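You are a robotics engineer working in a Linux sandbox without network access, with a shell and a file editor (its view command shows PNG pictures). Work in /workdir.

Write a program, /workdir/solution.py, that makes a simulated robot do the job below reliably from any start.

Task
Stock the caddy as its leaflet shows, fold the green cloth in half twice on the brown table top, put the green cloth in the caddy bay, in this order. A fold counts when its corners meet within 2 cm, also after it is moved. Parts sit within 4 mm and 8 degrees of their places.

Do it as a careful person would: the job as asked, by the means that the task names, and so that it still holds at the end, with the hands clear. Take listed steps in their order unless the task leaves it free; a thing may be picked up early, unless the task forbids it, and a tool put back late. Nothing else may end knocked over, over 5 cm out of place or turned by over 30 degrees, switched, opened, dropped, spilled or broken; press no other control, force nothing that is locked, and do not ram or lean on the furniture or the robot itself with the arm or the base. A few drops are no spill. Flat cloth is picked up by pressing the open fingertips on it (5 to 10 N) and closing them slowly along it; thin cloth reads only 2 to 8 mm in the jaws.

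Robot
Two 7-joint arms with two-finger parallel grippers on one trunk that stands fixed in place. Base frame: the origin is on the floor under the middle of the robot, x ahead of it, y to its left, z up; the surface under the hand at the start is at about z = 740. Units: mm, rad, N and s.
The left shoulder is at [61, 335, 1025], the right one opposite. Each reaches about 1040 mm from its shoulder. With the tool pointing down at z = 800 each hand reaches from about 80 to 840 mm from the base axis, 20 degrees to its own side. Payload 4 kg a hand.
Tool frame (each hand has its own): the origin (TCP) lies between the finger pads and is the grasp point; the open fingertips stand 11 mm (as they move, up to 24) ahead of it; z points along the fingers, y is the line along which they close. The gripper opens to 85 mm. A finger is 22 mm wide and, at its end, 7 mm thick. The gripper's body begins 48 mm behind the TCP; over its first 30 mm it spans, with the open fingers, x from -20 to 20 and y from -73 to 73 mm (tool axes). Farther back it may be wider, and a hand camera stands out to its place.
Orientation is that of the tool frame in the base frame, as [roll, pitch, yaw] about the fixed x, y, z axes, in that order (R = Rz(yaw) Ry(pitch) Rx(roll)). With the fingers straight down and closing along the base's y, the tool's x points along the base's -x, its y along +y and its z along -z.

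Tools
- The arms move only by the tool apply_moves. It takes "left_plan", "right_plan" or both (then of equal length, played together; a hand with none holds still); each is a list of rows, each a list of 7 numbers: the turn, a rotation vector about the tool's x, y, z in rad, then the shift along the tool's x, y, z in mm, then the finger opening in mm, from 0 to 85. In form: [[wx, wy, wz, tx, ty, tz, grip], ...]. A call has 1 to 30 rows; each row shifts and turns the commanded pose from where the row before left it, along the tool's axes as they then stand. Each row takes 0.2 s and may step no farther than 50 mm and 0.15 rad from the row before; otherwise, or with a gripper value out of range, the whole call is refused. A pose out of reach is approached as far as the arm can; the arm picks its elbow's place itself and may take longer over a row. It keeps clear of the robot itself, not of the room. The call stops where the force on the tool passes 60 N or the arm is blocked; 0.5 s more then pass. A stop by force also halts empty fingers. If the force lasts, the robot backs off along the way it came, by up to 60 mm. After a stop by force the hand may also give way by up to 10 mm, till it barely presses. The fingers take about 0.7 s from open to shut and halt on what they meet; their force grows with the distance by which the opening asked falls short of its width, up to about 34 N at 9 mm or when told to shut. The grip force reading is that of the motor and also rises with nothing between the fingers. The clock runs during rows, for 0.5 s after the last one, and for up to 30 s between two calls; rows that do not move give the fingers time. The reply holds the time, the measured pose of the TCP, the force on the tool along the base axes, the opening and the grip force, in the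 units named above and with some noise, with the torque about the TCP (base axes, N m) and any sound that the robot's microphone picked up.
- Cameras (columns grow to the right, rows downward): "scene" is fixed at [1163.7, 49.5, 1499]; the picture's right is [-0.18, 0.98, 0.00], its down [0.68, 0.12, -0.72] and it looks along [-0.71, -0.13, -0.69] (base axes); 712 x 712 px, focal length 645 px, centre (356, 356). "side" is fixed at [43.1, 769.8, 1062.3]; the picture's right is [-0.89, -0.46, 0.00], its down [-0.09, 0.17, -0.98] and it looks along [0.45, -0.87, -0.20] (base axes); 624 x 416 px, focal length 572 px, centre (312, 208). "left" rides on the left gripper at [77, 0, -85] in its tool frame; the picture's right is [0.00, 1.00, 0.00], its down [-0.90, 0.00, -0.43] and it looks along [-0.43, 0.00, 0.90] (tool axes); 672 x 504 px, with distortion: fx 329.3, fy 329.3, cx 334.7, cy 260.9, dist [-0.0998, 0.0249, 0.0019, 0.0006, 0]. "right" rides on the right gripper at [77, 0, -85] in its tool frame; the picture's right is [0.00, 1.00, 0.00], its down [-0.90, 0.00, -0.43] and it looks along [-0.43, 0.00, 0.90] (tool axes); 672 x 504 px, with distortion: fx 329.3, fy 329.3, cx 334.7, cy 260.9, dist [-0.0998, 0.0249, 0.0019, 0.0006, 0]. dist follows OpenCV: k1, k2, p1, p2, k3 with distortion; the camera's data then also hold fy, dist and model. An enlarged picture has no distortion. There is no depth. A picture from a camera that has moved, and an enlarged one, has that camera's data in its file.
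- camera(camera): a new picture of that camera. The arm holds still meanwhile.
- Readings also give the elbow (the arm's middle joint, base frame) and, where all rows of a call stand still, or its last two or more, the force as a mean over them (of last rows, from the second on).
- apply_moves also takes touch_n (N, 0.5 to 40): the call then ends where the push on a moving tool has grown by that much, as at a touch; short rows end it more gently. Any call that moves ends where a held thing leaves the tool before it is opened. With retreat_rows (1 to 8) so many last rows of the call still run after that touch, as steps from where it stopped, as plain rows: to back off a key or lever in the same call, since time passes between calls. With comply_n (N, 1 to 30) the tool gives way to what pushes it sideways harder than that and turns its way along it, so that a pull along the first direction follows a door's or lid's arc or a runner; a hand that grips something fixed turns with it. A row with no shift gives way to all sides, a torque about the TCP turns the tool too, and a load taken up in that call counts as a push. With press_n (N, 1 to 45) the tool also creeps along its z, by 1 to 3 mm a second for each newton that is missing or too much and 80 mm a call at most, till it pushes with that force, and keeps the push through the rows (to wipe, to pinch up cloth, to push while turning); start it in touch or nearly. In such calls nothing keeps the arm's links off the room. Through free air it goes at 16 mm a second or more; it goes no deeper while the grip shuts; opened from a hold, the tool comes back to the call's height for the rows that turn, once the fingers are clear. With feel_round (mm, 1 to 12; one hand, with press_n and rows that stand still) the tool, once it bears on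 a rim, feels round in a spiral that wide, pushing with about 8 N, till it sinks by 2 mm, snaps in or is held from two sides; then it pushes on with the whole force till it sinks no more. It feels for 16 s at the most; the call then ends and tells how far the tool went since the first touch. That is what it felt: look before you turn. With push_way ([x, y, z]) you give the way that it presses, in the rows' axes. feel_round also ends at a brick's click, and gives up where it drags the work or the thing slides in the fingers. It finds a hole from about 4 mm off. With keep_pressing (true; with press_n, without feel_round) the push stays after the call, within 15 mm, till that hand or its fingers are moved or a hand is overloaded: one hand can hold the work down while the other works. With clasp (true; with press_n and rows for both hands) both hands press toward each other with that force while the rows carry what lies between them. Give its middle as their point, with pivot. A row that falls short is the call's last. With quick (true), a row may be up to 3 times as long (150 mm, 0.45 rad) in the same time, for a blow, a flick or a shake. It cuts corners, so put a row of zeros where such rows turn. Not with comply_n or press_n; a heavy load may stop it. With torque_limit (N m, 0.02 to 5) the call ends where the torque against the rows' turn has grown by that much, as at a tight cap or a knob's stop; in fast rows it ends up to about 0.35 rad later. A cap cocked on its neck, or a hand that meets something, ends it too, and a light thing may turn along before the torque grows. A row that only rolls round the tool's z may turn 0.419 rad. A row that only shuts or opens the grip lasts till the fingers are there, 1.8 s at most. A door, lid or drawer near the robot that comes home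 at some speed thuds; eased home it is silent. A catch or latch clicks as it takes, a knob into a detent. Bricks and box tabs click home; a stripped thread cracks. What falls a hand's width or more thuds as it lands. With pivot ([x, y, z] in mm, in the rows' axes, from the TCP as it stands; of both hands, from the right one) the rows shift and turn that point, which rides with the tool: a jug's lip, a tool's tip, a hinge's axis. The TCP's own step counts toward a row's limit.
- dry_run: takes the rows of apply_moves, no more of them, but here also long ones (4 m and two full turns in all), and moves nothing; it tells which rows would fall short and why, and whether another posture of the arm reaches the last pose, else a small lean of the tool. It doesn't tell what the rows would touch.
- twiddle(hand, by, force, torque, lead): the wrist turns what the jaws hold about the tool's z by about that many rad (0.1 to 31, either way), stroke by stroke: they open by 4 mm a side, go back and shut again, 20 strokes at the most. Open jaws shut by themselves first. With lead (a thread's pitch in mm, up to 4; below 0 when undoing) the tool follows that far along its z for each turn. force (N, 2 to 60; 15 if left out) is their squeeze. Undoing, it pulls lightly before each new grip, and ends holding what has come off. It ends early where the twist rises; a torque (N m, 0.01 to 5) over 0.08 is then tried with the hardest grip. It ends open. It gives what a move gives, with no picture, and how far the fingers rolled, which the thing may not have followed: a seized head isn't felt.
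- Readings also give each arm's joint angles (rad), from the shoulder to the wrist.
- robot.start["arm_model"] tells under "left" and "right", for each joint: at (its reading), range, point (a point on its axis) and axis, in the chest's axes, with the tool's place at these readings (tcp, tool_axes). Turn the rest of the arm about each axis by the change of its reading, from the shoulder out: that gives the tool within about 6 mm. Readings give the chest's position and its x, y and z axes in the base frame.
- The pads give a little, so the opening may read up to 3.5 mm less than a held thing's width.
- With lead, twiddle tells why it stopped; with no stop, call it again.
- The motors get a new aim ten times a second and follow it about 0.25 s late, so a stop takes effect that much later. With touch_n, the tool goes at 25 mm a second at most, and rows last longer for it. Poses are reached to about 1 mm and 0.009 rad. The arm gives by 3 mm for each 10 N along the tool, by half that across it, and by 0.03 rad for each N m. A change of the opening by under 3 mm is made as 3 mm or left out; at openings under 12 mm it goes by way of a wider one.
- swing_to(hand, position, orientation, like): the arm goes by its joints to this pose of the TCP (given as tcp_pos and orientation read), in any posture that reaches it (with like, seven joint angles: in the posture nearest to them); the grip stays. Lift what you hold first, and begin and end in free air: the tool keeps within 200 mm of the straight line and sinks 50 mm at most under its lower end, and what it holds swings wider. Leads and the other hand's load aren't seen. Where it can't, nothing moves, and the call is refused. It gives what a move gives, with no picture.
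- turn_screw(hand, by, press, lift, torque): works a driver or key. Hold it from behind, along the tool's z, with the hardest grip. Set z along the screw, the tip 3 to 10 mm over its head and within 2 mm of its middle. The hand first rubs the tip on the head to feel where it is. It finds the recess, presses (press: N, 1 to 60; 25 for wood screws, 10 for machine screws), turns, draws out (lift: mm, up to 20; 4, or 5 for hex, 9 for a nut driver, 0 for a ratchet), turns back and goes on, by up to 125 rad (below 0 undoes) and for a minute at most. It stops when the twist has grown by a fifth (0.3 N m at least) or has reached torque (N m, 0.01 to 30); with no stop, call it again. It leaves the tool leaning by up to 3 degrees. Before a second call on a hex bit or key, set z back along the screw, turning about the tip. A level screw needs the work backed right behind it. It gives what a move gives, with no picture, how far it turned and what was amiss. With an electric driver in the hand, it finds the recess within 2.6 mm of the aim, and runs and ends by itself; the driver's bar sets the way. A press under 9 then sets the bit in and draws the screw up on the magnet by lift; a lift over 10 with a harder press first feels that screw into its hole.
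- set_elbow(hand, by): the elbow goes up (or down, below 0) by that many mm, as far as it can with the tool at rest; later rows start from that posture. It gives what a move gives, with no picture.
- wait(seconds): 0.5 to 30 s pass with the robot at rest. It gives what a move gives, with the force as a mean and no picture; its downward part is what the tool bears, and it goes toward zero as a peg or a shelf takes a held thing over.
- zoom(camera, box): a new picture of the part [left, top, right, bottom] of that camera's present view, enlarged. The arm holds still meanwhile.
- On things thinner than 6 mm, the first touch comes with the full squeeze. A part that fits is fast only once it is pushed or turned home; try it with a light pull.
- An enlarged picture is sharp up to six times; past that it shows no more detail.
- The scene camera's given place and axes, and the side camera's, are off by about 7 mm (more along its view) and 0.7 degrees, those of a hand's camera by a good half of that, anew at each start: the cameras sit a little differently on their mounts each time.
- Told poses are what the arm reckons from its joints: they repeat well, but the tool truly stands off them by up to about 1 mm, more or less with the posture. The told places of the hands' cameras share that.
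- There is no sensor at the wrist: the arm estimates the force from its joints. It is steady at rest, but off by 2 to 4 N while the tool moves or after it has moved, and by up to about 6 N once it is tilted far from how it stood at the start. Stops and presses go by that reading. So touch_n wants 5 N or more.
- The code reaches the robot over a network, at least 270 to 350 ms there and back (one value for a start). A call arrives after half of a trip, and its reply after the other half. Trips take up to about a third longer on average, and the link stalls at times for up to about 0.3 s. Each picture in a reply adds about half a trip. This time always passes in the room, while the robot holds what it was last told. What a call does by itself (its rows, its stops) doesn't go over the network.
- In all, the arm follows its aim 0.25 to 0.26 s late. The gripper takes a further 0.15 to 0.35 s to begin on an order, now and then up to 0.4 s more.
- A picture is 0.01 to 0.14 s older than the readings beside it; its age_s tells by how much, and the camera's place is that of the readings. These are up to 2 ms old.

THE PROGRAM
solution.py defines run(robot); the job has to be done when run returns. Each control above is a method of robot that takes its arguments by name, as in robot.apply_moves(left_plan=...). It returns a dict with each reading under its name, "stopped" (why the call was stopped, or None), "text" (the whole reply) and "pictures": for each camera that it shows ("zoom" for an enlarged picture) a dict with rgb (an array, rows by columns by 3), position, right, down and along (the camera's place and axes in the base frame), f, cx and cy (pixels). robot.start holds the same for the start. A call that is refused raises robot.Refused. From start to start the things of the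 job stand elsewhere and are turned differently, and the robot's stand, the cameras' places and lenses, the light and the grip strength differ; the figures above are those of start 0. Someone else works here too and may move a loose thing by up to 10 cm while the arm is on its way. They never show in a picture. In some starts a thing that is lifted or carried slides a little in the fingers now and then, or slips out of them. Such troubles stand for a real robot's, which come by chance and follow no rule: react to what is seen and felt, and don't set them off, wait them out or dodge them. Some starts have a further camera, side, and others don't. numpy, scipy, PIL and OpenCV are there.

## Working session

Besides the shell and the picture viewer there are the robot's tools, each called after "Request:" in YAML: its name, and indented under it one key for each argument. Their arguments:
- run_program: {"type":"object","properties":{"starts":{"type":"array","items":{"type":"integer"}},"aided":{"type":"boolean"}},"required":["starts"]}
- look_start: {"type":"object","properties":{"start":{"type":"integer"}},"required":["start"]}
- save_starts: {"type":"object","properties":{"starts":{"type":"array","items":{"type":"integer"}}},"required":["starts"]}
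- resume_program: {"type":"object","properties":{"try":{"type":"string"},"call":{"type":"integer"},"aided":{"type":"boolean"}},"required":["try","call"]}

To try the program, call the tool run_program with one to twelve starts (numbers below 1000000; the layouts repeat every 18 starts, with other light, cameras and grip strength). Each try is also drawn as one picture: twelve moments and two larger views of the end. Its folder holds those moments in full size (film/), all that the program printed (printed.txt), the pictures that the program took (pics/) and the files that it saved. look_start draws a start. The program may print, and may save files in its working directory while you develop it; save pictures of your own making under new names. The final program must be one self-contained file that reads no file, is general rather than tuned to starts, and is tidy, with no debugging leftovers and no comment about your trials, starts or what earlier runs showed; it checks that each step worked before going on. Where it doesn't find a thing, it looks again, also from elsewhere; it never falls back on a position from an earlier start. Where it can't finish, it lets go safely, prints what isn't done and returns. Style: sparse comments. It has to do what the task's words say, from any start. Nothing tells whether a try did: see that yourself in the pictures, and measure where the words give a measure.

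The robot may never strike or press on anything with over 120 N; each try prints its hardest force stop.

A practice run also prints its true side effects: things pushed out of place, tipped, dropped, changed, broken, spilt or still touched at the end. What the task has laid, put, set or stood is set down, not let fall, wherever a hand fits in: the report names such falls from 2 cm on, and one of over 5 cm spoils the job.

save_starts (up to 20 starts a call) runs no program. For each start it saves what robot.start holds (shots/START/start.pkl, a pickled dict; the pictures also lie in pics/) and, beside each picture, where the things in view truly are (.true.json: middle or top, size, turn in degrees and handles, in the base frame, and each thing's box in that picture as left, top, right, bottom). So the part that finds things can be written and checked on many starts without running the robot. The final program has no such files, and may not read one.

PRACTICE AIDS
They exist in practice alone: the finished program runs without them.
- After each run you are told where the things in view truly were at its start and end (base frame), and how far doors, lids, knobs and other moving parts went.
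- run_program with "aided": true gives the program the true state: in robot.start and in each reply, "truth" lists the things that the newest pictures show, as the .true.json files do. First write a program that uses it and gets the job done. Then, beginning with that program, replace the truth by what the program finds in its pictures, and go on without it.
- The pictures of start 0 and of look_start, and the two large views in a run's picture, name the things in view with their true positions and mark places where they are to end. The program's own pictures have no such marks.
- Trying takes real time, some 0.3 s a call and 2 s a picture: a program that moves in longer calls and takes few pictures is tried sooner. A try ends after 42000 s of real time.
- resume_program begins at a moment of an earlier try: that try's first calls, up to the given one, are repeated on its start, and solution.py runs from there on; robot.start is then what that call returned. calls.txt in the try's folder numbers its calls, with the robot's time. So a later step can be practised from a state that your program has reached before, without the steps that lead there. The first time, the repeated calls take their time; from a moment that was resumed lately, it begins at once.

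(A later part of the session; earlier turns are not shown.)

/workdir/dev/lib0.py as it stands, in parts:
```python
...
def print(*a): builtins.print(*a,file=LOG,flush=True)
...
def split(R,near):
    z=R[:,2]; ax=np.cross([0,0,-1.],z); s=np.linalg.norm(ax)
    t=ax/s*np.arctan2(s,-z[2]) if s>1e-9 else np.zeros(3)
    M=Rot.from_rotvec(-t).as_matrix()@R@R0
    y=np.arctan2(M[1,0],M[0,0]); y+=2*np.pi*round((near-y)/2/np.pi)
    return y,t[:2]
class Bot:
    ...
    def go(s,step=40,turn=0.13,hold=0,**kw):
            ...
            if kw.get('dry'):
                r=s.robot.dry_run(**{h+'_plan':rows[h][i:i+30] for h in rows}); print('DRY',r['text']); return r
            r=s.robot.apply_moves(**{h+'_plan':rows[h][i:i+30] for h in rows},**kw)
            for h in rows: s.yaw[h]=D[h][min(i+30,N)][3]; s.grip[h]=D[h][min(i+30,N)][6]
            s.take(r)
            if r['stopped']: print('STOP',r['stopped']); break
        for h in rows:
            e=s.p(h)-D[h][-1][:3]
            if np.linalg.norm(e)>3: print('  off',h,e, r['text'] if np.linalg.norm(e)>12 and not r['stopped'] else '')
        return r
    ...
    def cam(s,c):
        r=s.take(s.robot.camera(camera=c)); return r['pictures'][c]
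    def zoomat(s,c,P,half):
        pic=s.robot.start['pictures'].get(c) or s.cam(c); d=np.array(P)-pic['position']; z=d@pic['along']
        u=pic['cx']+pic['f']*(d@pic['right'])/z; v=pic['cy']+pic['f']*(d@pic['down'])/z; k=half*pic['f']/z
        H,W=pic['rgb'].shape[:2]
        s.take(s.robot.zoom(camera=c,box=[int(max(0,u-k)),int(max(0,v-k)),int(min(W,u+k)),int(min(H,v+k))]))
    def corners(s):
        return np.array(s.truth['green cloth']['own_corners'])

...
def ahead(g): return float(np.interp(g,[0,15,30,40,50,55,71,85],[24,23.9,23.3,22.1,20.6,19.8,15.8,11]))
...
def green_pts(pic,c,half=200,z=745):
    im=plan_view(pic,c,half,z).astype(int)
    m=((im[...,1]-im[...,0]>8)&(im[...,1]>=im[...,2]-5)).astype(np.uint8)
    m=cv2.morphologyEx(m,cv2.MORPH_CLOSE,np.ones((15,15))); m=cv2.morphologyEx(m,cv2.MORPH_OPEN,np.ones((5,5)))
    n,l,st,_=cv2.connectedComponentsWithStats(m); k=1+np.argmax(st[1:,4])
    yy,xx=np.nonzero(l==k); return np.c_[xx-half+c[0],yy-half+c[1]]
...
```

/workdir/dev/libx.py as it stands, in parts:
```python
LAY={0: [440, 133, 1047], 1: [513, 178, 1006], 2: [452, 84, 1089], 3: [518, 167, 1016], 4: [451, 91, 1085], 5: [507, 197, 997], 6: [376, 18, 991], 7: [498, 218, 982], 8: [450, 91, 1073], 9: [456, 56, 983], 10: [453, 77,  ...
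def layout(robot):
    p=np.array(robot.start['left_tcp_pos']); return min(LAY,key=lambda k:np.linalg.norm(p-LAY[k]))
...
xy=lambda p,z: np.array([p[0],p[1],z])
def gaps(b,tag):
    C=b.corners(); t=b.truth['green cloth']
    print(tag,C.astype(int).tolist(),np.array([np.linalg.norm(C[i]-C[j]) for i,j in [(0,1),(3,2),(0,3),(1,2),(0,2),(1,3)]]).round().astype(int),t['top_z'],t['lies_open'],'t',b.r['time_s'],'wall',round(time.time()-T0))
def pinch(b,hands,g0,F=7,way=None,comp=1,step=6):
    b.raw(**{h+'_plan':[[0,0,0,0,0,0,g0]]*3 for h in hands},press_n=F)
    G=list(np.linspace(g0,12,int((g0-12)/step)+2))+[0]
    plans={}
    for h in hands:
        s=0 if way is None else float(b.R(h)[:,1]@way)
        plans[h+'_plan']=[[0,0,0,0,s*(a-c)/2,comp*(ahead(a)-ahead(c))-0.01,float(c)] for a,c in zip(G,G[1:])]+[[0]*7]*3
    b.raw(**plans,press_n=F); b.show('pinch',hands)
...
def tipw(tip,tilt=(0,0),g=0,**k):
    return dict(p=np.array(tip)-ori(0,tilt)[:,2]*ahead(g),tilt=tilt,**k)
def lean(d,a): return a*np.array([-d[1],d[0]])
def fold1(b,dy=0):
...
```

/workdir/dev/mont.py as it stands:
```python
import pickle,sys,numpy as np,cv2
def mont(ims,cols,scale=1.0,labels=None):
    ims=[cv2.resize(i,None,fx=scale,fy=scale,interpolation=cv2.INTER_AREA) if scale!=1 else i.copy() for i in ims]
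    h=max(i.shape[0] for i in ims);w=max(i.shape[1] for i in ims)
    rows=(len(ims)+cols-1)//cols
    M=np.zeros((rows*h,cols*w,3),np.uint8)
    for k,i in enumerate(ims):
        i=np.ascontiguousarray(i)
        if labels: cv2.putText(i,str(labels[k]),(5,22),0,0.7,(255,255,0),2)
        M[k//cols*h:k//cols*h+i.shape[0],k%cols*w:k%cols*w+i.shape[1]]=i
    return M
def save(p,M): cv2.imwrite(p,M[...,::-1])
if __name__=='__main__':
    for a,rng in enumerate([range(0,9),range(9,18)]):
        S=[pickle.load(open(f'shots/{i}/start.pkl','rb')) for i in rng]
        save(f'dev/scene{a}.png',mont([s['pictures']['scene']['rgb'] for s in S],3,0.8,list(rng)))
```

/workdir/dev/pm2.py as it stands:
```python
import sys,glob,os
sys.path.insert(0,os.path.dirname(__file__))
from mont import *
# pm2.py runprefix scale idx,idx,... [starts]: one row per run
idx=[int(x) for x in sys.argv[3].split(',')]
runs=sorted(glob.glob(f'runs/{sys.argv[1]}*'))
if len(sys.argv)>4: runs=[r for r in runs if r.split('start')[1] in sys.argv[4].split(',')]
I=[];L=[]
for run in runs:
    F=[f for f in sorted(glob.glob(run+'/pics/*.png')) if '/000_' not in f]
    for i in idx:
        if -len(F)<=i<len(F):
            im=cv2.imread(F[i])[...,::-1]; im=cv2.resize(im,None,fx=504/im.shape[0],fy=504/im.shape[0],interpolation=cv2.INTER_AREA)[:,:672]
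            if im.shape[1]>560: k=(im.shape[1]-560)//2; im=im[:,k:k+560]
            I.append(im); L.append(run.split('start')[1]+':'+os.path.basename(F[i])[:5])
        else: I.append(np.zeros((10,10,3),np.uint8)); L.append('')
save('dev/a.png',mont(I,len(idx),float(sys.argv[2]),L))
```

```bash
cd /workdir; cat > dev/lg.py <<'E'
import sys,glob,re,ast,numpy as np
# compact log view: corners relative to corner index given by the lying pair
tags=sys.argv[2].split(',') if len(sys.argv)>2 else None
for r in sorted(glob.glob(f'runs/{sys.argv[1]}*'),key=lambda s:int(s.split('start')[1])):
    if len(sys.argv)>3 and r.split('start')[1] not in sys.argv[3].split(','): continue
    L=open(r+'/log.txt').read().splitlines()
    print('==',r.split('start')[1],*[l for l in L if l.startswith('VAR')],'w:',*[l.split(' w ')[1].split()[0] for l in L if l.startswith('pinch ')])
    for l in L:
        m=re.match(r'(\w+) (\[\[.*\]\]) \[(.*?)\] (\S+) (\S+)',l)
        if m and (not tags or m[1] in tags):
            C=np.array(ast.literal_eval(m[2])); C[:,2]-=741
            print('  ',m[1],' '.join(','.join(map(str,c if c[2]>6 else c[:2])) for c in C),'|',' '.join(m[3].split()),'|',int(float(m[4]))-741)
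        elif l.startswith(('STOP','  off','ERR')): print('  ',l[:110])
E
python3 dev/lg.py 009 fold1,pinched,down,fold2,regrasp,bay; grep -h "^bay" runs/009*/log.txt | sed 's/.* t //' | tr '\n' ';'
```

```text
== 0 VAR conv 76 30 0 1 w: 1.9 2.3 1.9 4.9
     off left [-1.8  0.1 -2.6] 
     off right [-0.7  0.4 -4.2] 
   fold1 536,-74 537,-62 537,299 537,291 | 12 8 365 361 373 353 | 15
   pinched 529,-76 517,-71 543,284 538,282 | 13 6 358 356 360 354 | 19
     off left [-0.8  2.  -2.6] 
   down 538,108,7 528,246,10 535,297 531,295 | 138 5 187 52 189 50 | 45
   fold2 524,151,12 523,336 536,298 533,295 | 185 5 145 40 148 42 | 35
   regrasp 523,154,17 524,336 537,298 534,294 | 182 5 141 40 145 43 | 34
     off right [ -0.7 -24.6 -59.1] time_s: 78.0
   bay 622,-241,7 498,-244,7 551,-255 511,-297,7 | 124 58 124 54 72 55 | 37
== 2 VAR two 0 1 0 1 w: 2.4 2.8 4.0 7.6 3.2
     off left [-0.  -0.3 -4.2] 
     off right [-0.5 -1.6 -3.3] 
   fold1 536,-65 536,-55 536,308 537,300 | 10 8 365 363 373 355 | 16
   pinched 528,-71 533,-56 550,235 544,234 | 16 6 305 292 307 290 | 32
     off left [-0.7  0.6 -4.4] 
     off right [ 1.5 -2.6 -4.6] 
     off right [-0.7  0.9  3.3] 
   down 481,190 502,161 535,168 530,165 | 36 6 55 34 58 28 | 36
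     off left [-0.5  2.7 -2. ] 
     off right [-0.6  0.6 -4.2] 
   fold2 479,190 501,161 534,169 529,166 | 36 6 55 34 59 28 | 40
     off left [ 150.7 -514.2  -93.4] time_s: 74.7
     off right [-23.2  -9.8   2.9] time_s: 78.8
   regrasp 479,189 501,161 538,156 528,165 | 36 14 55 37 68 27 | 44
     off right [  -2.1  -92.3 -193.8] time_s: 90.7
   STOP stopped in row 12 (left hand): the force on the tool passed its limit at 73 N (the readings are from afte
     off right [-133.9  255.7 -151.6] 
   STOP stopped in row 7 (right hand): the force on the tool passed its limit at 72 N (the readings are from afte
     off right [ 57.6 197.8  65.8] 
     off right [-2.2 -0.9 -2.1] 
     off right [-1.6 -3.7 -0.5] 
   bay 508,32 532,2 585,-10 556,9 | 38 35 53 54 88 25 | 76
== 3 VAR one 0 1 0 1 w: 2.3 2.3 3.6 6.4
     off left [-1.3  0.5 -5.2] 
     off right [-0.2 -0.5 -3.8] 
   fold1 584,-42 585,-31 586,332 587,323 | 11 9 365 363 374 354 | 15
   pinched 589,-40 590,-29 589,262 589,254 | 11 8 294 291 302 283 | 36
     off left [-1.2 -0.7 -3.4] 
   down 585,201 583,178 587,192 587,185 | 23 7 17 15 10 9 | 37
   fold2 585,202 583,179 588,193 587,186 | 23 7 17 16 11 9 | 33
   regrasp 587,208 585,187 591,195 589,192 | 21 4 17 12 15 8 | 34
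     off right [-1.4  1.2 -4.8] 
   bay 648,-319,8 634,-311 634,-335,13 633,-327,11 | 16 8 17 25 22 17 | 40
== 4 VAR conv 45 30 0 1 w: 2.5 2.9 1.5 4.0
     off left [-0.2 -0.2 -3.6] 
     off right [-0.2 -0.8 -6.5] 
   fold1 534,-97 536,-87 537,277 537,269 | 10 8 366 364 374 356 | 16
   pinched 522,-82 533,-80,10 537,270 538,262 | 15 8 344 350 352 342 | 23
     off left [-1.8  1.6 -4.6] 
   down 532,238,19 533,260,21 535,270 536,262 | 22 8 30 22 36 19 | 46
   fold2 526,253,10 532,272,8 536,271 536,262 | 20 9 16 8 22 13 | 45
   regrasp 526,254,9 531,273,8 534,272 535,264 | 20 8 16 7 21 12 | 42
     off right [ -1.5  -3.5 -17.3] time_s: 76.8
   bay 506,-264,34 474,-278,25 471,-288 515,-323 | 36 56 66 22 51 64 | 61
== 6 VAR conv2 25 30 0 1 w: 1.9 2.8 4.0 6.5 6.8
     off left [-0.4 -0.2 -4.3] 
     off right [-1.4 -0.6 -4.3] 
   fold1 535,-101 536,-92 537,272 537,264 | 9 8 365 364 373 356 | 16
   pinched 524,-70,12 526,-72,7 537,266 537,259 | 6 7 329 338 336 331 | 18
     off left [ 1.4  2.4 -5.2] 
     off right [-2.1  0.5 -4.5] 
   down 530,238,21 532,235,16 537,270 538,262 | 6 8 33 38 38 32 | 38
   fold2 542,252 539,275,13 537,271 538,263 | 25 8 13 13 20 18 | 35
   regrasp 542,263,7 536,282,13 534,277 535,269 | 21 8 12 13 17 18 | 41
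     off right [ -2.  -11.6 -25.9] time_s: 90.0
     off right [ 3.  -0.3 -2.8] 
     off right [-1.7 -0.5 -3.3] 
   bay 481,-284,8 467,-301,16 472,-305 532,-290 | 23 62 51 12 23 67 | 42
== 8 VAR conv 25 30 0 1 w: 2.0 2.9 2.0 2.9
     off left [ 0.6 -0.1 -4.4] 
     off right [-0.  -1.  -4.9] 
   fold1 536,-65 537,-55 537,309 538,301 | 10 8 366 364 374 356 | 16
   pinched 538,-38 534,-38 539,303 540,296 | 4 7 334 341 341 334 | 16
     off left [-0.7  2.  -4.1] 
   down 606,51 537,267,17 540,302 540,295 | 227 7 253 38 260 32 | 35
   fold2 616,62 529,298,15 539,303 540,296 | 252 7 246 17 253 18 | 31
   regrasp 608,53 524,294,15 538,300 538,293 | 256 7 250 20 257 20 | 29
     off right [ 0.5  0.7 -5.5] 
   bay 594,-327,7 483,-323,16 476,-208,7 470,-276,53 | 111 82 142 116 168 61 | 56
== 10 VAR conv 45 20 0.6 1 w: 4.4 3.2 3.2 2.4
     off left [-0.  -0.4 -3.3] 
     off right [-0.4 -1.7 -5.2] 
   fold1 535,-35 537,-25 535,339 521,329 | 10 17 364 364 374 354 | 15
   pinched 535,-31 534,-23 535,336 522,327 | 8 16 358 359 367 350 | 15
     off left [-1.1  0.9 -5.8] 
   down 609,97 525,323,11 535,337 521,327 | 241 17 246 20 251 12 | 36
   fold2 611,96 521,324 535,336 521,327 | 245 17 248 19 252 7 | 35
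   regrasp 604,95 516,323 535,336 522,326 | 244 16 245 24 251 8 | 32
     off right [  0.1 -10.2 -25.6] time_s: 83.3
   bay 595,-245 531,-262 460,-209,29 589,-315 | 66 169 70 92 142 79 | 51
== 11 VAR conv 60 40 0.6 1 w: 2.3 2.6 3.3 6.9
     off left [-0.4  0.7 -3. ] 
     off right [-1.5 -1.  -5. ] 
   fold1 536,-100 537,-90 538,274 539,266 | 10 8 366 364 374 356 | 16
   pinched 523,-70,27 515,-65,45 538,270 539,262 | 20 8 333 339 341 331 | 45
   down 524,231,47 521,250,53 538,270 539,262 | 20 8 57 57 61 55 | 53
   fold2 535,272,9 535,273,7 538,270 539,262 | 2 8 14 7 9 14 | 29
   regrasp 536,274,8 535,276,7 536,273 538,265 | 2 8 12 7 7 13 | 36
     off right [ -2.3  -8.5 -24.3] time_s: 79.4
   bay 507,-291,12 500,-306,14 500,-299,7 510,-303 | 17 11 14 10 12 13 | 30
== 12 VAR conv 76 35 0.6 -1 w: 2.4 3.2 3.2 4.4
     off left [-0.3 -0.1 -3.1] 
     off right [-0.9 -1.  -6. ] 
   fold1 536,-38 537,-28 537,335 521,324 | 10 19 362 363 373 352 | 15
   pinched 536,-37 537,-27 526,328 515,312,9 | 10 21 350 355 365 340 | 24
   down 536,-38 537,-28 540,13,18 474,64 | 10 84 119 44 54 112 | 58
     off left [  -0.3   17.6 -103. ] time_s: 63.1
   fold2 536,-38 537,-28 542,-32,11 470,61 | 10 118 119 11 14 111 | 44
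   regrasp 535,-37 517,-23 529,-18,37 467,60,7 | 23 104 119 37 42 97 | 53
     off right [-1.7  0.5 -4.8] 
   bay 595,-383 716,-255 731,-255 637,-318,31 | 176 116 81 15 187 104 | 37
== 13 VAR conv2 25 35 0.3 -1 w: 1.9 3.0 4.1 4.1 6.7
     off left [-1.4 -0.1 -4.3] 
     off right [-0.4 -0.2 -5. ] 
   fold1 586,-87 586,-77 587,287 588,279 | 10 8 366 364 374 356 | 15
   pinched 583,-83 584,-73 584,251 586,251 | 10 4 334 324 334 324 | 21
     off left [-2.6 -0.4 -3. ] 
     off right [ 2.1 -2.7 -4.9] 
     off left [-1.2 76.2 76.6] time_s: 61.9
     off right [ 2.4 73.6 76.2] time_s: 61.9
   down 583,-83 584,-73 585,29,94 586,31,89 | 10 5 145 138 146 136 | 107
     off left [   2.4   40.5 -105.1] time_s: 65.8
     off right [  -5.3   35.9 -106.7] time_s: 65.8
   fold2 583,-83 584,-73 575,71,22 571,77,18 | 10 8 161 146 156 152 | 35
   regrasp 575,-58,9 576,-56,18 573,74,21 570,79,15 | 9 8 137 130 133 135 | 34
     off right [-1.4  1.4 -4.3] 
   bay 741,-316 736,-311,14 527,-158 536,-172 | 11 17 251 259 266 244 | 51
== 16 VAR conv 45 35 0 -1 w: 2.3 2.9 2.9 7.2
     off left [-0.8  0.3 -2.9] 
     off right [-0.8 -1.1 -5.8] 
   fold1 586,-27 587,-17 585,347 586,337 | 10 10 364 364 374 354 | 16
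   pinched 586,-28 587,-17 581,321 580,306 | 11 15 334 338 349 323 | 20
   down 586,-28 587,-17 584,20,9 610,219 | 11 201 248 38 49 237 | 39
   fold2 586,-28 587,-17 574,-44 605,195 | 11 241 224 30 20 213 | 32
   regrasp 581,-20,8 571,-6,23 551,-20,22 602,189 | 23 216 210 24 33 199 | 31
     off right [-0.7  0.4 -4.5] 
   bay 477,-87,54 554,-90 726,-262,9 489,-228,27 | 93 240 144 243 308 155 | 60
== 17 VAR two 0 0 0 1 w: 3.6 2.8 4.4 8.4 6.8
     off left [-0.8  0.1 -4.6] 
     off right [-1.3  0.2 -4.1] 
   fold1 535,-126 536,-115 538,247 538,240 | 11 7 366 362 373 355 | 16
   pinched 537,-94 538,-82 542,214 541,207 | 12 7 301 296 308 289 | 30
     off left [-0.4  0.  -4.1] 
     off right [-0.3 -0.5 -3.8] 
   down 520,115 523,93 539,112 531,108 | 22 9 13 25 20 17 | 35
     off left [ -20.5    3.  -104.1] time_s: 69.7
     off right [ 13.6   0.1 -68. ] time_s: 69.7
   fold2 520,115 522,93 539,112 531,108 | 22 9 13 26 20 18 | 33
   regrasp 518,117 521,95 537,114 530,110 | 22 8 14 25 20 18 | 31
     off right [-0.8  0.7 -4.2] 
   bay 508,-300 541,-294,7 493,-289 492,-306 | 34 17 17 48 19 50 | 33
92.8 wall 1040;96.7 wall 1067;93.2 wall 1145;93.7 wall 1133;98.6 wall 1198;95.7 wall 1142;103.1 wall 1268;102.2 wall 1295;93.8 wall 1256;90.5 wall 1074;104.5 wall 1266;94.8 wall 1091;
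```

```bash
cd /workdir; python3 dev/lg.py 009 top,opened,lifted 3,17,2,11,4,6 | grep -v " off "; python3 dev/pm2.py 009 0.55 1,2,3,4,6 11,4,6,3
```

```text
== 2 VAR two 0 1 0 1 w: 2.4 2.8 4.0 7.6 3.2
   top 486,72 508,79,32 536,119,32 535,115,40 | 38 9 75 49 75 46 | 209
   lifted 481,190 501,160 538,157 528,164 | 36 12 54 37 66 27 | 58
   STOP stopped in row 12 (left hand): the force on the tool passed its limit at 73 N (the readings are from afte
   STOP stopped in row 7 (right hand): the force on the tool passed its limit at 72 N (the readings are from afte
== 3 VAR one 0 1 0 1 w: 2.3 2.3 3.6 6.4
   top 585,116,22 579,100,35 584,130,35 585,119,39 | 21 12 17 30 19 20 | 210
   lifted 582,151,48 568,147,56 592,187,82 580,173,69 | 17 23 30 53 51 31 | 245
== 4 VAR conv 45 30 0 1 w: 2.5 2.9 1.5 4.0
   top 529,104,129 533,101,138 537,270 538,261 | 10 9 203 217 209 211 | 143
   opened 526,242,18 534,266,17 536,271 536,262 | 25 9 28 16 35 17 | 45
   lifted 556,292,106 556,236,70 556,229,64 517,197,41 | 67 55 122 9 76 62 | 233
== 6 VAR conv2 25 30 0 1 w: 1.9 2.8 4.0 6.5 6.8
   top 531,111,134 533,110,129 537,266 537,259 | 5 7 199 201 204 196 | 140
   opened 528,234,21 530,229,29 537,271 538,263 | 10 8 37 50 43 45 | 36
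   lifted 540,227,67 532,242,46 520,218,44 531,204,47 | 27 18 32 27 32 38 | 229
== 11 VAR conv 60 40 0.6 1 w: 2.3 2.6 3.3 6.9
   top 521,99,152 522,114,161 538,270 539,262 | 18 8 222 223 228 218 | 161
   opened 539,257,26 533,269,19 537,270 539,262 | 15 8 25 17 27 19 | 30
   lifted 541,226,57 523,223,44 532,216,43 520,198,41 | 22 22 38 11 19 25 | 230
== 17 VAR two 0 0 0 1 w: 3.6 2.8 4.4 8.4 6.8
   top 529,40,23 529,38,34 542,75,29 542,69,36 | 11 9 34 40 38 34 | 208
   lifted 516,60,37 523,55,58 530,68,62 519,65,55 | 23 13 19 15 30 11 | 241
```

View /workdir/dev/a.png

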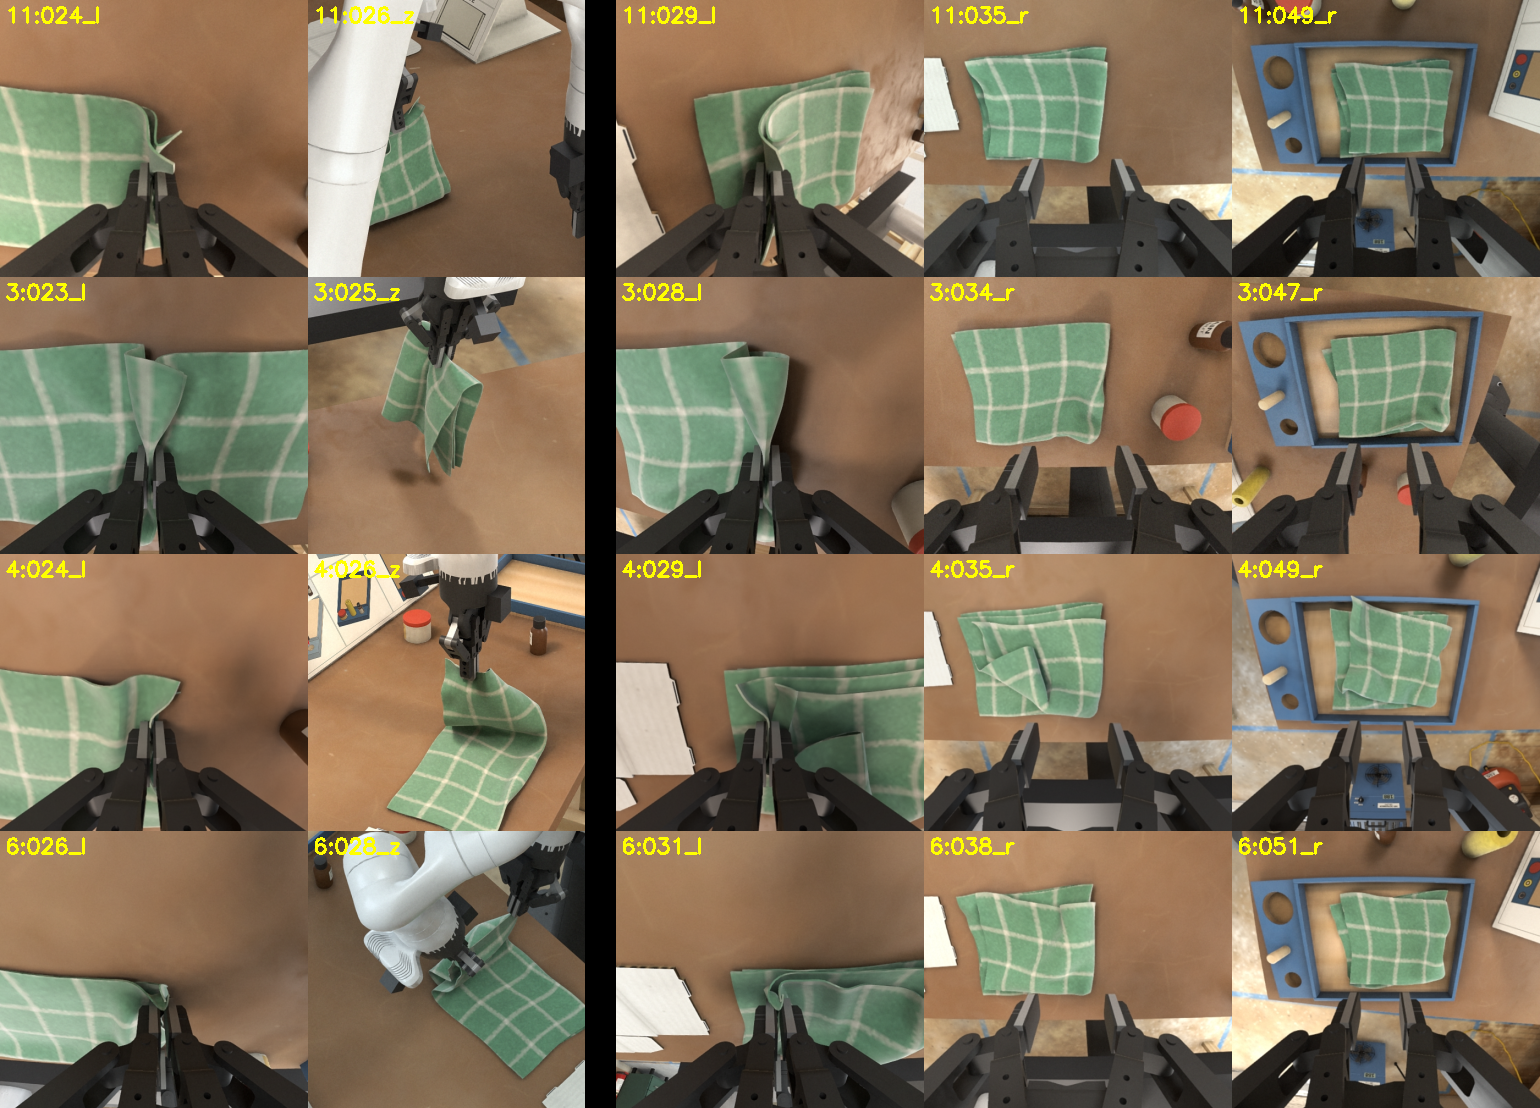

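```bash
cd /workdir
sed -i 's/if np.linalg.norm(e)>3: print/if np.linalg.norm(e)>9: print/' dev/lib0.py
cat >> dev/libx.py <<'E'
def edge_grasp(b,h,c,w,inset,yaw,z=742,over=15):
    # w: outward direction of the edge to be grasped, c: rough pile middle
    n=np.array([w[1],-w[0],0]); g=inset+over
    b.go(**{h:dict(p=xy(c+40*w,910),tilt=(0,0),g=g,yaw=yaw)})
    pic=b.cam(h)
    Q=green_pts(pic,c,z=z+5); su=Q@w[:2]; sn=Q@n[:2]; mid=np.median(sn); e=np.percentile(su[abs(sn-mid)<15],99.5)
    L=e-np.percentile(su,0.5)-inset; print('len',L+inset,'wid',np.ptp(sn))
    G=w*(e-inset+g/2)+n*mid
    b.go(**{h:[dict(p=xy(G,z+60)),dict(p=xy(G,z+8+ahead(g)),tilt=lean(w,0.04))]})
    pinch(b,[h],g,7,-w); gaps(b,'regrasp')
    return L
def to_bay(b,w,L,bay,d,brush=1,endtilt=0.15):
    p=xy(b.p('right'),0); yaw=b.yaw['right']+(np.arctan2(d[1],d[0])-np.arctan2(w[1],w[0])+np.pi)%(2*np.pi)-np.pi
    k=0.6 if w[1]>0.5 else 0.3
    b.go(right=[tipw(xy(p-0.4*k*L*w,745+0.6*L)),tipw(xy(p-k*L*w,775+L))],step=25); gaps(b,'lifted')
    t=0.5 if d[0]<0 else 0.15
    S=lambda s,z,t,**k: tipw(xy(bay+d*s,z),lean(d,t),**k)
    e=L-95
    b.go(right=[tipw(xy(p-k*L*w-[0,40,0],835+L)),S(-100,835+L,t,yaw=yaw)],step=30,turn=0.1)
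    b.zoomat('scene',b.p('right')-[0,0,100],150)
    if brush: W=[S(-170,800+L,t),S(-170,752+L,t),S(-60,773+.78*L,t),S(e-60,835,(t+endtilt)/2),S(e-20,785,endtilt),S(e,757,endtilt)]
    else: W=[S(-95,790+L,t),S(-95,752+L,t),S(-75,730+L,t),S(-45,700+L,t),S(e-50,800,endtilt),S(e,757,endtilt)]
    b.go(right=W,step=20); gaps(b,'laid')
    b.go(right=dict(g=25))
    b.go(right=[dict(d=[0,0,35]+8*d),dict(p=xy(bay,930),tilt=(0,0))],step=35)
    gaps(b,'bay')
E
cat > dev/e7.py <<'E'
# kind, opening/inset, off, end tilt, carry
VAR={0:('lift',70,0,0.2,'crease'),4:('lift',70,0,0.6,'crease'),6:('lift',60,0,0.6,'crease'),17:('lift',70,0,0.4,'crease'),
     2:('lift',70,0,0.2,'open'),3:('lift',70,0,0.6,'open'),9:('lift',60,0,0.4,'open'),12:('lift',70,0,0.4,'open'),
     8:('conv',40,60,0.6,'crease'),10:('conv',45,76,0.6,'crease'),11:('conv',45,68,0.8,'crease'),13:('conv',40,76,0.8,'crease')}
def run(robot):
    b=Bot(robot); kind,g,off,rt,carry=VAR[layout(robot)]; print('VAR',kind,g,off,rt,carry)
    bay=xy(b.truth['caddy bay']['top'],0); cad=xy(b.truth['blue caddy']['centre'],0); Z=764
    fold1(b)
    C=b.corners(); u=C[2]+C[3]-C[0]-C[1]; u[2]=0; u/=np.linalg.norm(u); n=np.array([u[1],-u[0],0]); M=xy(C.mean(0),0); a=np.arctan2(u[1],u[0])-np.pi/2
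    if abs(a)<0.03: u,n,a=Y,X,0; M[0]=C[:,0].max()-1
    if kind=='conv':
        inset=g; g=inset+20; L=182-inset; G=M-off*n-L*u
        b.go(right=dict(p=[450,-330,980],yaw=np.pi),left=dict(p=xy(G-g/2*u,900),g=g,yaw=a+np.pi))
        b.go(left=tipw(xy(G-g/2*u,746),lean(u,-0.04),g))
        pinch(b,['left'],g,7,u); gaps(b,'pinched')
        W=[(-.9,.2*L,-.05),(-.55,.6*L,0),(-.15,.86*L,0),(.15,.86*L,rt*.4),(.6,.55*L,rt*.8),(.92,.2*L,rt),(1,8+10*rt,rt)]
        b.go(left=[tipw(xy(G+(1+s)*L*u,743+z),lean(u,t)) for s,z,t in W],step=20); gaps(b,'down')
        b.cam('left')
        b.go(left=dict(g=20))
        b.go(left=[dict(d=35*u+[0,0,25*rt]),dict(d=10*u+[0,0,100])],step=15)
        w=-u; c=M-76*n+91*u
    else:
        M=M-74*n; L=182-g/2
        b.go(right=dict(p=[450,-330,980],yaw=np.pi),left=dict(p=xy(M,900),g=g,yaw=a+np.pi))
        b.go(left=tipw(xy(M,746),(0,0),g))
        pinch(b,['left'],g,7); gaps(b,'pinched')
        S=lambda s,z,t: tipw(xy(M+s*u,z),lean(u,t))
        b.go(left=[S(0,760+L,0),S(-110,775+L,0)],step=25); gaps(b,'top')
        e=L-60
        b.go(left=[S(-130,765+L,0),S(-100,735+L,0),S(-50,700+L,rt*.3),S(e-75,800,rt*.7),S(e,748+6*rt,rt)],step=20); gaps(b,'down')
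        b.cam('left')
        b.go(left=dict(g=20))
        b.go(left=[dict(d=(10+25*rt)*u+[0,0,35]),dict(d=10*u+[0,0,100])],step=20)
        w=u if carry=='crease' else -u; c=M+31*u
    gaps(b,'fold2')
    b.go(left=dict(p=[400,520,1000],tilt=(0,0)))
    d=(cad-bay)/np.linalg.norm(cad-bay); inset=35 if carry=='crease' else 45
    L=edge_grasp(b,'right',c,w,inset,np.pi+a)
    to_bay(b,w,L,bay,d)
    L=edge_grasp(b,'right',bay,d,inset,b.yaw['right'],748,10)
    to_bay(b,d,L,bay,d)
    b.cam('right')
E
cat dev/lib0.py dev/libx.py dev/e7.py > solution.py; python3 -c "import ast;ast.parse(open('solution.py').read())"
```

```text
(no output)
```

Request:
run_program:
  starts: [0,4,6,17,2,3,9,12,8,10,11,13]
  aided: true

```text
start 0: the program ran to its end; ended at 126 s after 44 calls; force stops 0; side effects: none; picture: runs/010_start0/film.png
truly, at the start (base frame, mm): blue caddy middle [570.0, -308.0, 773.0], turned -90.0 degrees; filler tub middle [717.0, -26.0, 761.0], turned 116.0 degrees; roller sleeve middle [703.0, -115.0, 778.0], turned -26.0 degrees; stain bottle middle [401.0, -156.0, 773.0], turned 150.0 degrees; green cloth middle [547.0, 122.0, 741.0], its own corners [[386.0, -67.0, 741.0], [691.0, -67.0, 741.0], [699.0, 298.0, 741.0], [394.0, 298.0, 741.0]], 100% lying open; brown table top top [680.0, 225.0, 740.0], turned -90.0 degrees; caddy bay top [605.0, -308.0, 746.0], turned -90.0 degrees; white mailer right inner wall middle [490.0, 387.0, 741.0], turned to 0.0 degrees (shut 90.0, open 0.0); white mailer right wall top middle [490.0, 419.0, 741.0], turned to 0.0 degrees (shut 90.0, open 0.0); white mailer right outer wall middle [490.0, 452.0, 741.0], turned to -0.0 degrees (shut 90.0, open 0.0); white mailer right front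 ear middle [405.0, 460.0, 741.0], turned to -0.0 degrees (shut 90.0, open 0.0)
truly, at the end (base frame, mm): blue caddy middle [570.0, -308.0, 773.0], turned -90.0 degrees; filler tub middle [717.0, -26.0, 761.0], turned 116.0 degrees; roller sleeve middle [703.0, -115.0, 778.0], turned -26.0 degrees; stain bottle middle [401.0, -156.0, 773.0], turned 150.0 degrees; green cloth middle [611.0, -309.0, 752.0], its own corners [[720.0, -252.0, 747.0], [690.0, -251.0, 752.0], [707.0, -242.0, 747.0], [699.0, -244.0, 749.0]], 28% lying open; brown table top top [680.0, 225.0, 740.0], turned -90.0 degrees; caddy bay top [605.0, -308.0, 746.0], turned -90.0 degrees; white mailer right front ear middle [405.0, 460.0, 741.0], turned to -0.0 degrees (shut 90.0, open 0.0); white mailer right outer wall middle [490.0, 452.0, 741.0], turned to -0.0 degrees (shut 90.0, open 0.0); white mailer right wall top middle [490.0, 419.0, 741.0], turned to 0.0 degrees (shut 90.0, open 0.0); white mailer right inner wall middle [490.0, 387.0, 741.0], turned to 0.0 degrees (shut 90.0, open 0.0); white mailer right back ear middle [574.0, 460.0, 741.0], turned to 0.0 degrees (shut 90.0, open 0.0); leaflet middle [870.0, -93.0, 873.0], turned -91.0 degrees
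truly, parts that move: white mailer right inner wall turns from 90 (shut) to 0 (open) degrees: 0 at the start, 0 to 0 on the way, 0 at the end; white mailer right wall top turns from 90 (shut) to 0 (open) degrees: 0 at the start, 0 to 0 on the way, 0 at the end; white mailer right outer wall turns from 90 (shut) to 0 (open) degrees: -0 at the start, -0 to -0 on the way, -0 at the end; white mailer right front ear turns from 90 (shut) to 0 (open) degrees: -0 at the start, -0 to -0 on the way, -0 at the end; white mailer right back ear turns from 90 (shut) to 0 (open) degrees: 0 at the start, 0 to 0 on the way, 0 at the end; white mailer right lid wing turns from 90 (shut) to 0 (open) degrees: 0 at the start, 0 to 0 on the way, 0 at the end; white mailer back wall turns from 90 (shut) to 0 (open) degrees: -0 at the start, -0 to -0 on the way, -0 at the end; white mailer lid turns from 90 (shut) to 0 (open) degrees: -0 at the start, -0 to -0 on the way, -0 at the end

start 4: the program ran to its end; ended at 121 s after 44 calls; force stops 0; side effects: none; picture: runs/010_start4/film.png
truly, at the start (base frame, mm): blue caddy middle [513.0, -364.0, 773.0], turned -91.0 degrees; filler tub middle [706.0, -125.0, 761.0], turned 80.0 degrees; roller sleeve middle [653.0, -205.0, 778.0], turned -27.0 degrees; stain bottle middle [496.0, -170.0, 773.0], turned 81.0 degrees; green cloth middle [586.0, 98.0, 741.0], its own corners [[415.0, -83.0, 741.0], [719.0, -98.0, 741.0], [746.0, 266.0, 741.0], [441.0, 281.0, 741.0]], 100% lying open; brown table top top [680.0, 175.0, 740.0], turned -90.0 degrees; caddy bay top [548.0, -364.0, 746.0], turned -91.0 degrees; white mailer right inner wall middle [490.0, 337.0, 741.0], turned to 0.0 degrees (shut 90.0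, open 0.0); white mailer right wall top middle [490.0, 369.0, 741.0], turned to 0.0 degrees (shut 90.0, open 0.0)
truly, at the end (base frame, mm): blue caddy middle [513.0, -364.0, 773.0], turned -91.0 degrees; filler tub middle [706.0, -125.0, 761.0], turned 80.0 degrees; roller sleeve middle [653.0, -205.0, 778.0], turned -27.0 degrees; stain bottle middle [496.0, -170.0, 773.0], turned 81.0 degrees; green cloth middle [549.0, -378.0, 753.0], its own corners [[657.0, -355.0, 751.0], [642.0, -344.0, 751.0], [669.0, -332.0, 750.0], [658.0, -359.0, 749.0]], 29% lying open; brown table top top [680.0, 175.0, 740.0], turned -90.0 degrees; caddy bay top [548.0, -364.0, 746.0], turned -91.0 degrees; white mailer front wall middle [404.0, 520.0, 741.0], turned to 0.0 degrees (shut 90.0, open 0.0); white mailer middle [490.0, 520.0, 741.0], turned -90.0 degrees; white mailer right front ear middle [405.0, 410.0, 741.0], turned to -0.0 degrees (shut 90.0, open 0.0); white mailer left front ear middle [405.0, 630.0, 741.0], turned to -0.0 degrees (shut 90.0, open 0.0); white mailer right outer wall middle [490.0, 402.0, 741.0], turned to -0.0 degrees (shut 90.0, open 0.0); white mailer left outer wall middle [490.0, 638.0, 741.0], turned to -0.0 degrees (shut 90.0, open 0.0); white mailer right wall top middle [490.0, 369.0, 741.0], turned to 0.0 degrees (shut 90.0, open 0.0); white mailer back wall middle [576.0, 520.0, 741.0], turned to -0.0 degrees (shut 90.0, open 0.0); white mailer right inner wall middle [490.0, 337.0, 741.0], turned to 0.0 degrees (shut 90.0, open 0.0)
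truly, parts that move: white mailer right inner wall turns from 90 (shut) to 0 (open) degrees: 0 at the start, 0 to 0 on the way, 0 at the end; white mailer right wall top turns from 90 (shut) to 0 (open) degrees: 0 at the start, 0 to 0 on the way, 0 at the end; white mailer right back ear turns from 90 (shut) to 0 (open) degrees: 0 at the start, 0 to 0 on the way, 0 at the end; white mailer right outer wall turns from 90 (shut) to 0 (open) degrees: -0 at the start, -0 to -0 on the way, -0 at the end; white mailer right lid wing turns from 90 (shut) to 0 (open) degrees: 0 at the start, 0 to 0 on the way, 0 at the end; white mailer right front ear turns from 90 (shut) to 0 (open) degrees: -0 at the start, -0 to -0 on the way, -0 at the end; white mailer back wall turns from 90 (shut) to 0 (open) degrees: -0 at the start, -0 to -0 on the way, -0 at the end; white mailer lid turns from 90 (shut) to 0 (open) degrees: -0 at the start, -0 to -0 on the way, -0 at the end

start 6: the program ran to its end; ended at 121 s after 44 calls; force stops 0; side effects: none; picture: runs/010_start6/film.png
truly, at the start (base frame, mm): blue caddy middle [521.0, -358.0, 773.0], turned -84.0 degrees; filler tub middle [379.0, -185.0, 761.0], turned -3.0 degrees; roller sleeve middle [668.0, -193.0, 778.0], turned 33.0 degrees; stain bottle middle [540.0, -196.0, 773.0], turned -97.0 degrees; green cloth middle [527.0, 93.0, 741.0], its own corners [[371.0, -101.0, 741.0], [676.0, -91.0, 741.0], [672.0, 273.0, 741.0], [368.0, 263.0, 741.0]], 100% lying open; brown table top top [680.0, 175.0, 740.0], turned -90.0 degrees; caddy bay top [556.0, -354.0, 746.0], turned -84.0 degrees; white mailer right inner wall middle [490.0, 337.0, 741.0], turned to 0.0 degrees (shut 90.0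, open 0.0); white mailer right wall top middle [490.0, 369.0, 741.0], turned to 0.0 degrees (shut 90.0, open 0.0)
truly, at the end (base frame, mm): blue caddy middle [509.0, -359.0, 773.0], turned -84.0 degrees; filler tub middle [379.0, -185.0, 761.0], turned -3.0 degrees; roller sleeve middle [668.0, -193.0, 778.0], turned 33.0 degrees; stain bottle middle [540.0, -196.0, 773.0], turned -97.0 degrees; green cloth middle [521.0, -369.0, 761.0], its own corners [[673.0, -427.0, 755.0], [582.0, -297.0, 747.0], [585.0, -299.0, 747.0], [611.0, -353.0, 757.0]], 27% lying open; brown table top top [680.0, 175.0, 740.0], turned -90.0 degrees; caddy bay top [544.0, -356.0, 746.0], turned -84.0 degrees; white mailer front wall middle [404.0, 520.0, 741.0], turned to 0.0 degrees (shut 90.0, open 0.0); white mailer middle [490.0, 520.0, 741.0], turned -90.0 degrees; white mailer right front ear middle [405.0, 410.0, 741.0], turned to -0.0 degrees (shut 90.0, open 0.0); white mailer left front ear middle [405.0, 630.0, 741.0], turned to -0.0 degrees (shut 90.0, open 0.0); white mailer right outer wall middle [490.0, 402.0, 741.0], turned to -0.0 degrees (shut 90.0, open 0.0); white mailer left outer wall middle [490.0, 638.0, 741.0], turned to -0.0 degrees (shut 90.0, open 0.0); white mailer right wall top middle [490.0, 369.0, 741.0], turned to 0.0 degrees (shut 90.0, open 0.0); white mailer back wall middle [576.0, 520.0, 741.0], turned to -0.0 degrees (shut 90.0, open 0.0); white mailer right inner wall middle [490.0, 337.0, 741.0], turned to 0.0 degrees (shut 90.0, open 0.0)
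truly, parts that move: white mailer right inner wall turns from 90 (shut) to 0 (open) degrees: 0 at the start, 0 to 0 on the way, 0 at the end; white mailer right wall top turns from 90 (shut) to 0 (open) degrees: 0 at the start, 0 to 0 on the way, 0 at the end; white mailer right outer wall turns from 90 (shut) to 0 (open) degrees: -0 at the start, -0 to -0 on the way, -0 at the end; white mailer right back ear turns from 90 (shut) to 0 (open) degrees: 0 at the start, 0 to 0 on the way, 0 at the end; white mailer right front ear turns from 90 (shut) to 0 (open) degrees: -0 at the start, -0 to -0 on the way, -0 at the end; white mailer right lid wing turns from 90 (shut) to 0 (open) degrees: 0 at the start, 0 to 0 on the way, 0 at the end; white mailer back wall turns from 90 (shut) to 0 (open) degrees: -0 at the start, -0 to -0 on the way, -0 at the end; white mailer front wall turns from 90 (shut) to 0 (open) degrees: 0 at the start, 0 to 0 on the way, 0 at the end

start 17: the program ran to its end; ended at 121 s after 44 calls; force stops 0; side effects: none; picture: runs/010_start17/film.png
truly, at the start (base frame, mm): blue caddy middle [545.0, -367.0, 773.0], turned -89.0 degrees; filler tub middle [631.0, -197.0, 761.0], turned 122.0 degrees; roller sleeve middle [479.0, -162.0, 778.0], turned -133.0 degrees; stain bottle middle [405.0, -229.0, 773.0], turned -40.0 degrees; green cloth middle [557.0, 68.0, 741.0], its own corners [[380.0, -107.0, 741.0], [684.0, -132.0, 741.0], [722.0, 231.0, 741.0], [418.0, 255.0, 741.0]], 100% lying open; brown table top top [680.0, 175.0, 740.0], turned -90.0 degrees; caddy bay top [580.0, -367.0, 746.0], turned -89.0 degrees; white mailer right inner wall middle [490.0, 337.0, 741.0], turned to 0.0 degrees (shut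 90.0, open 0.0)
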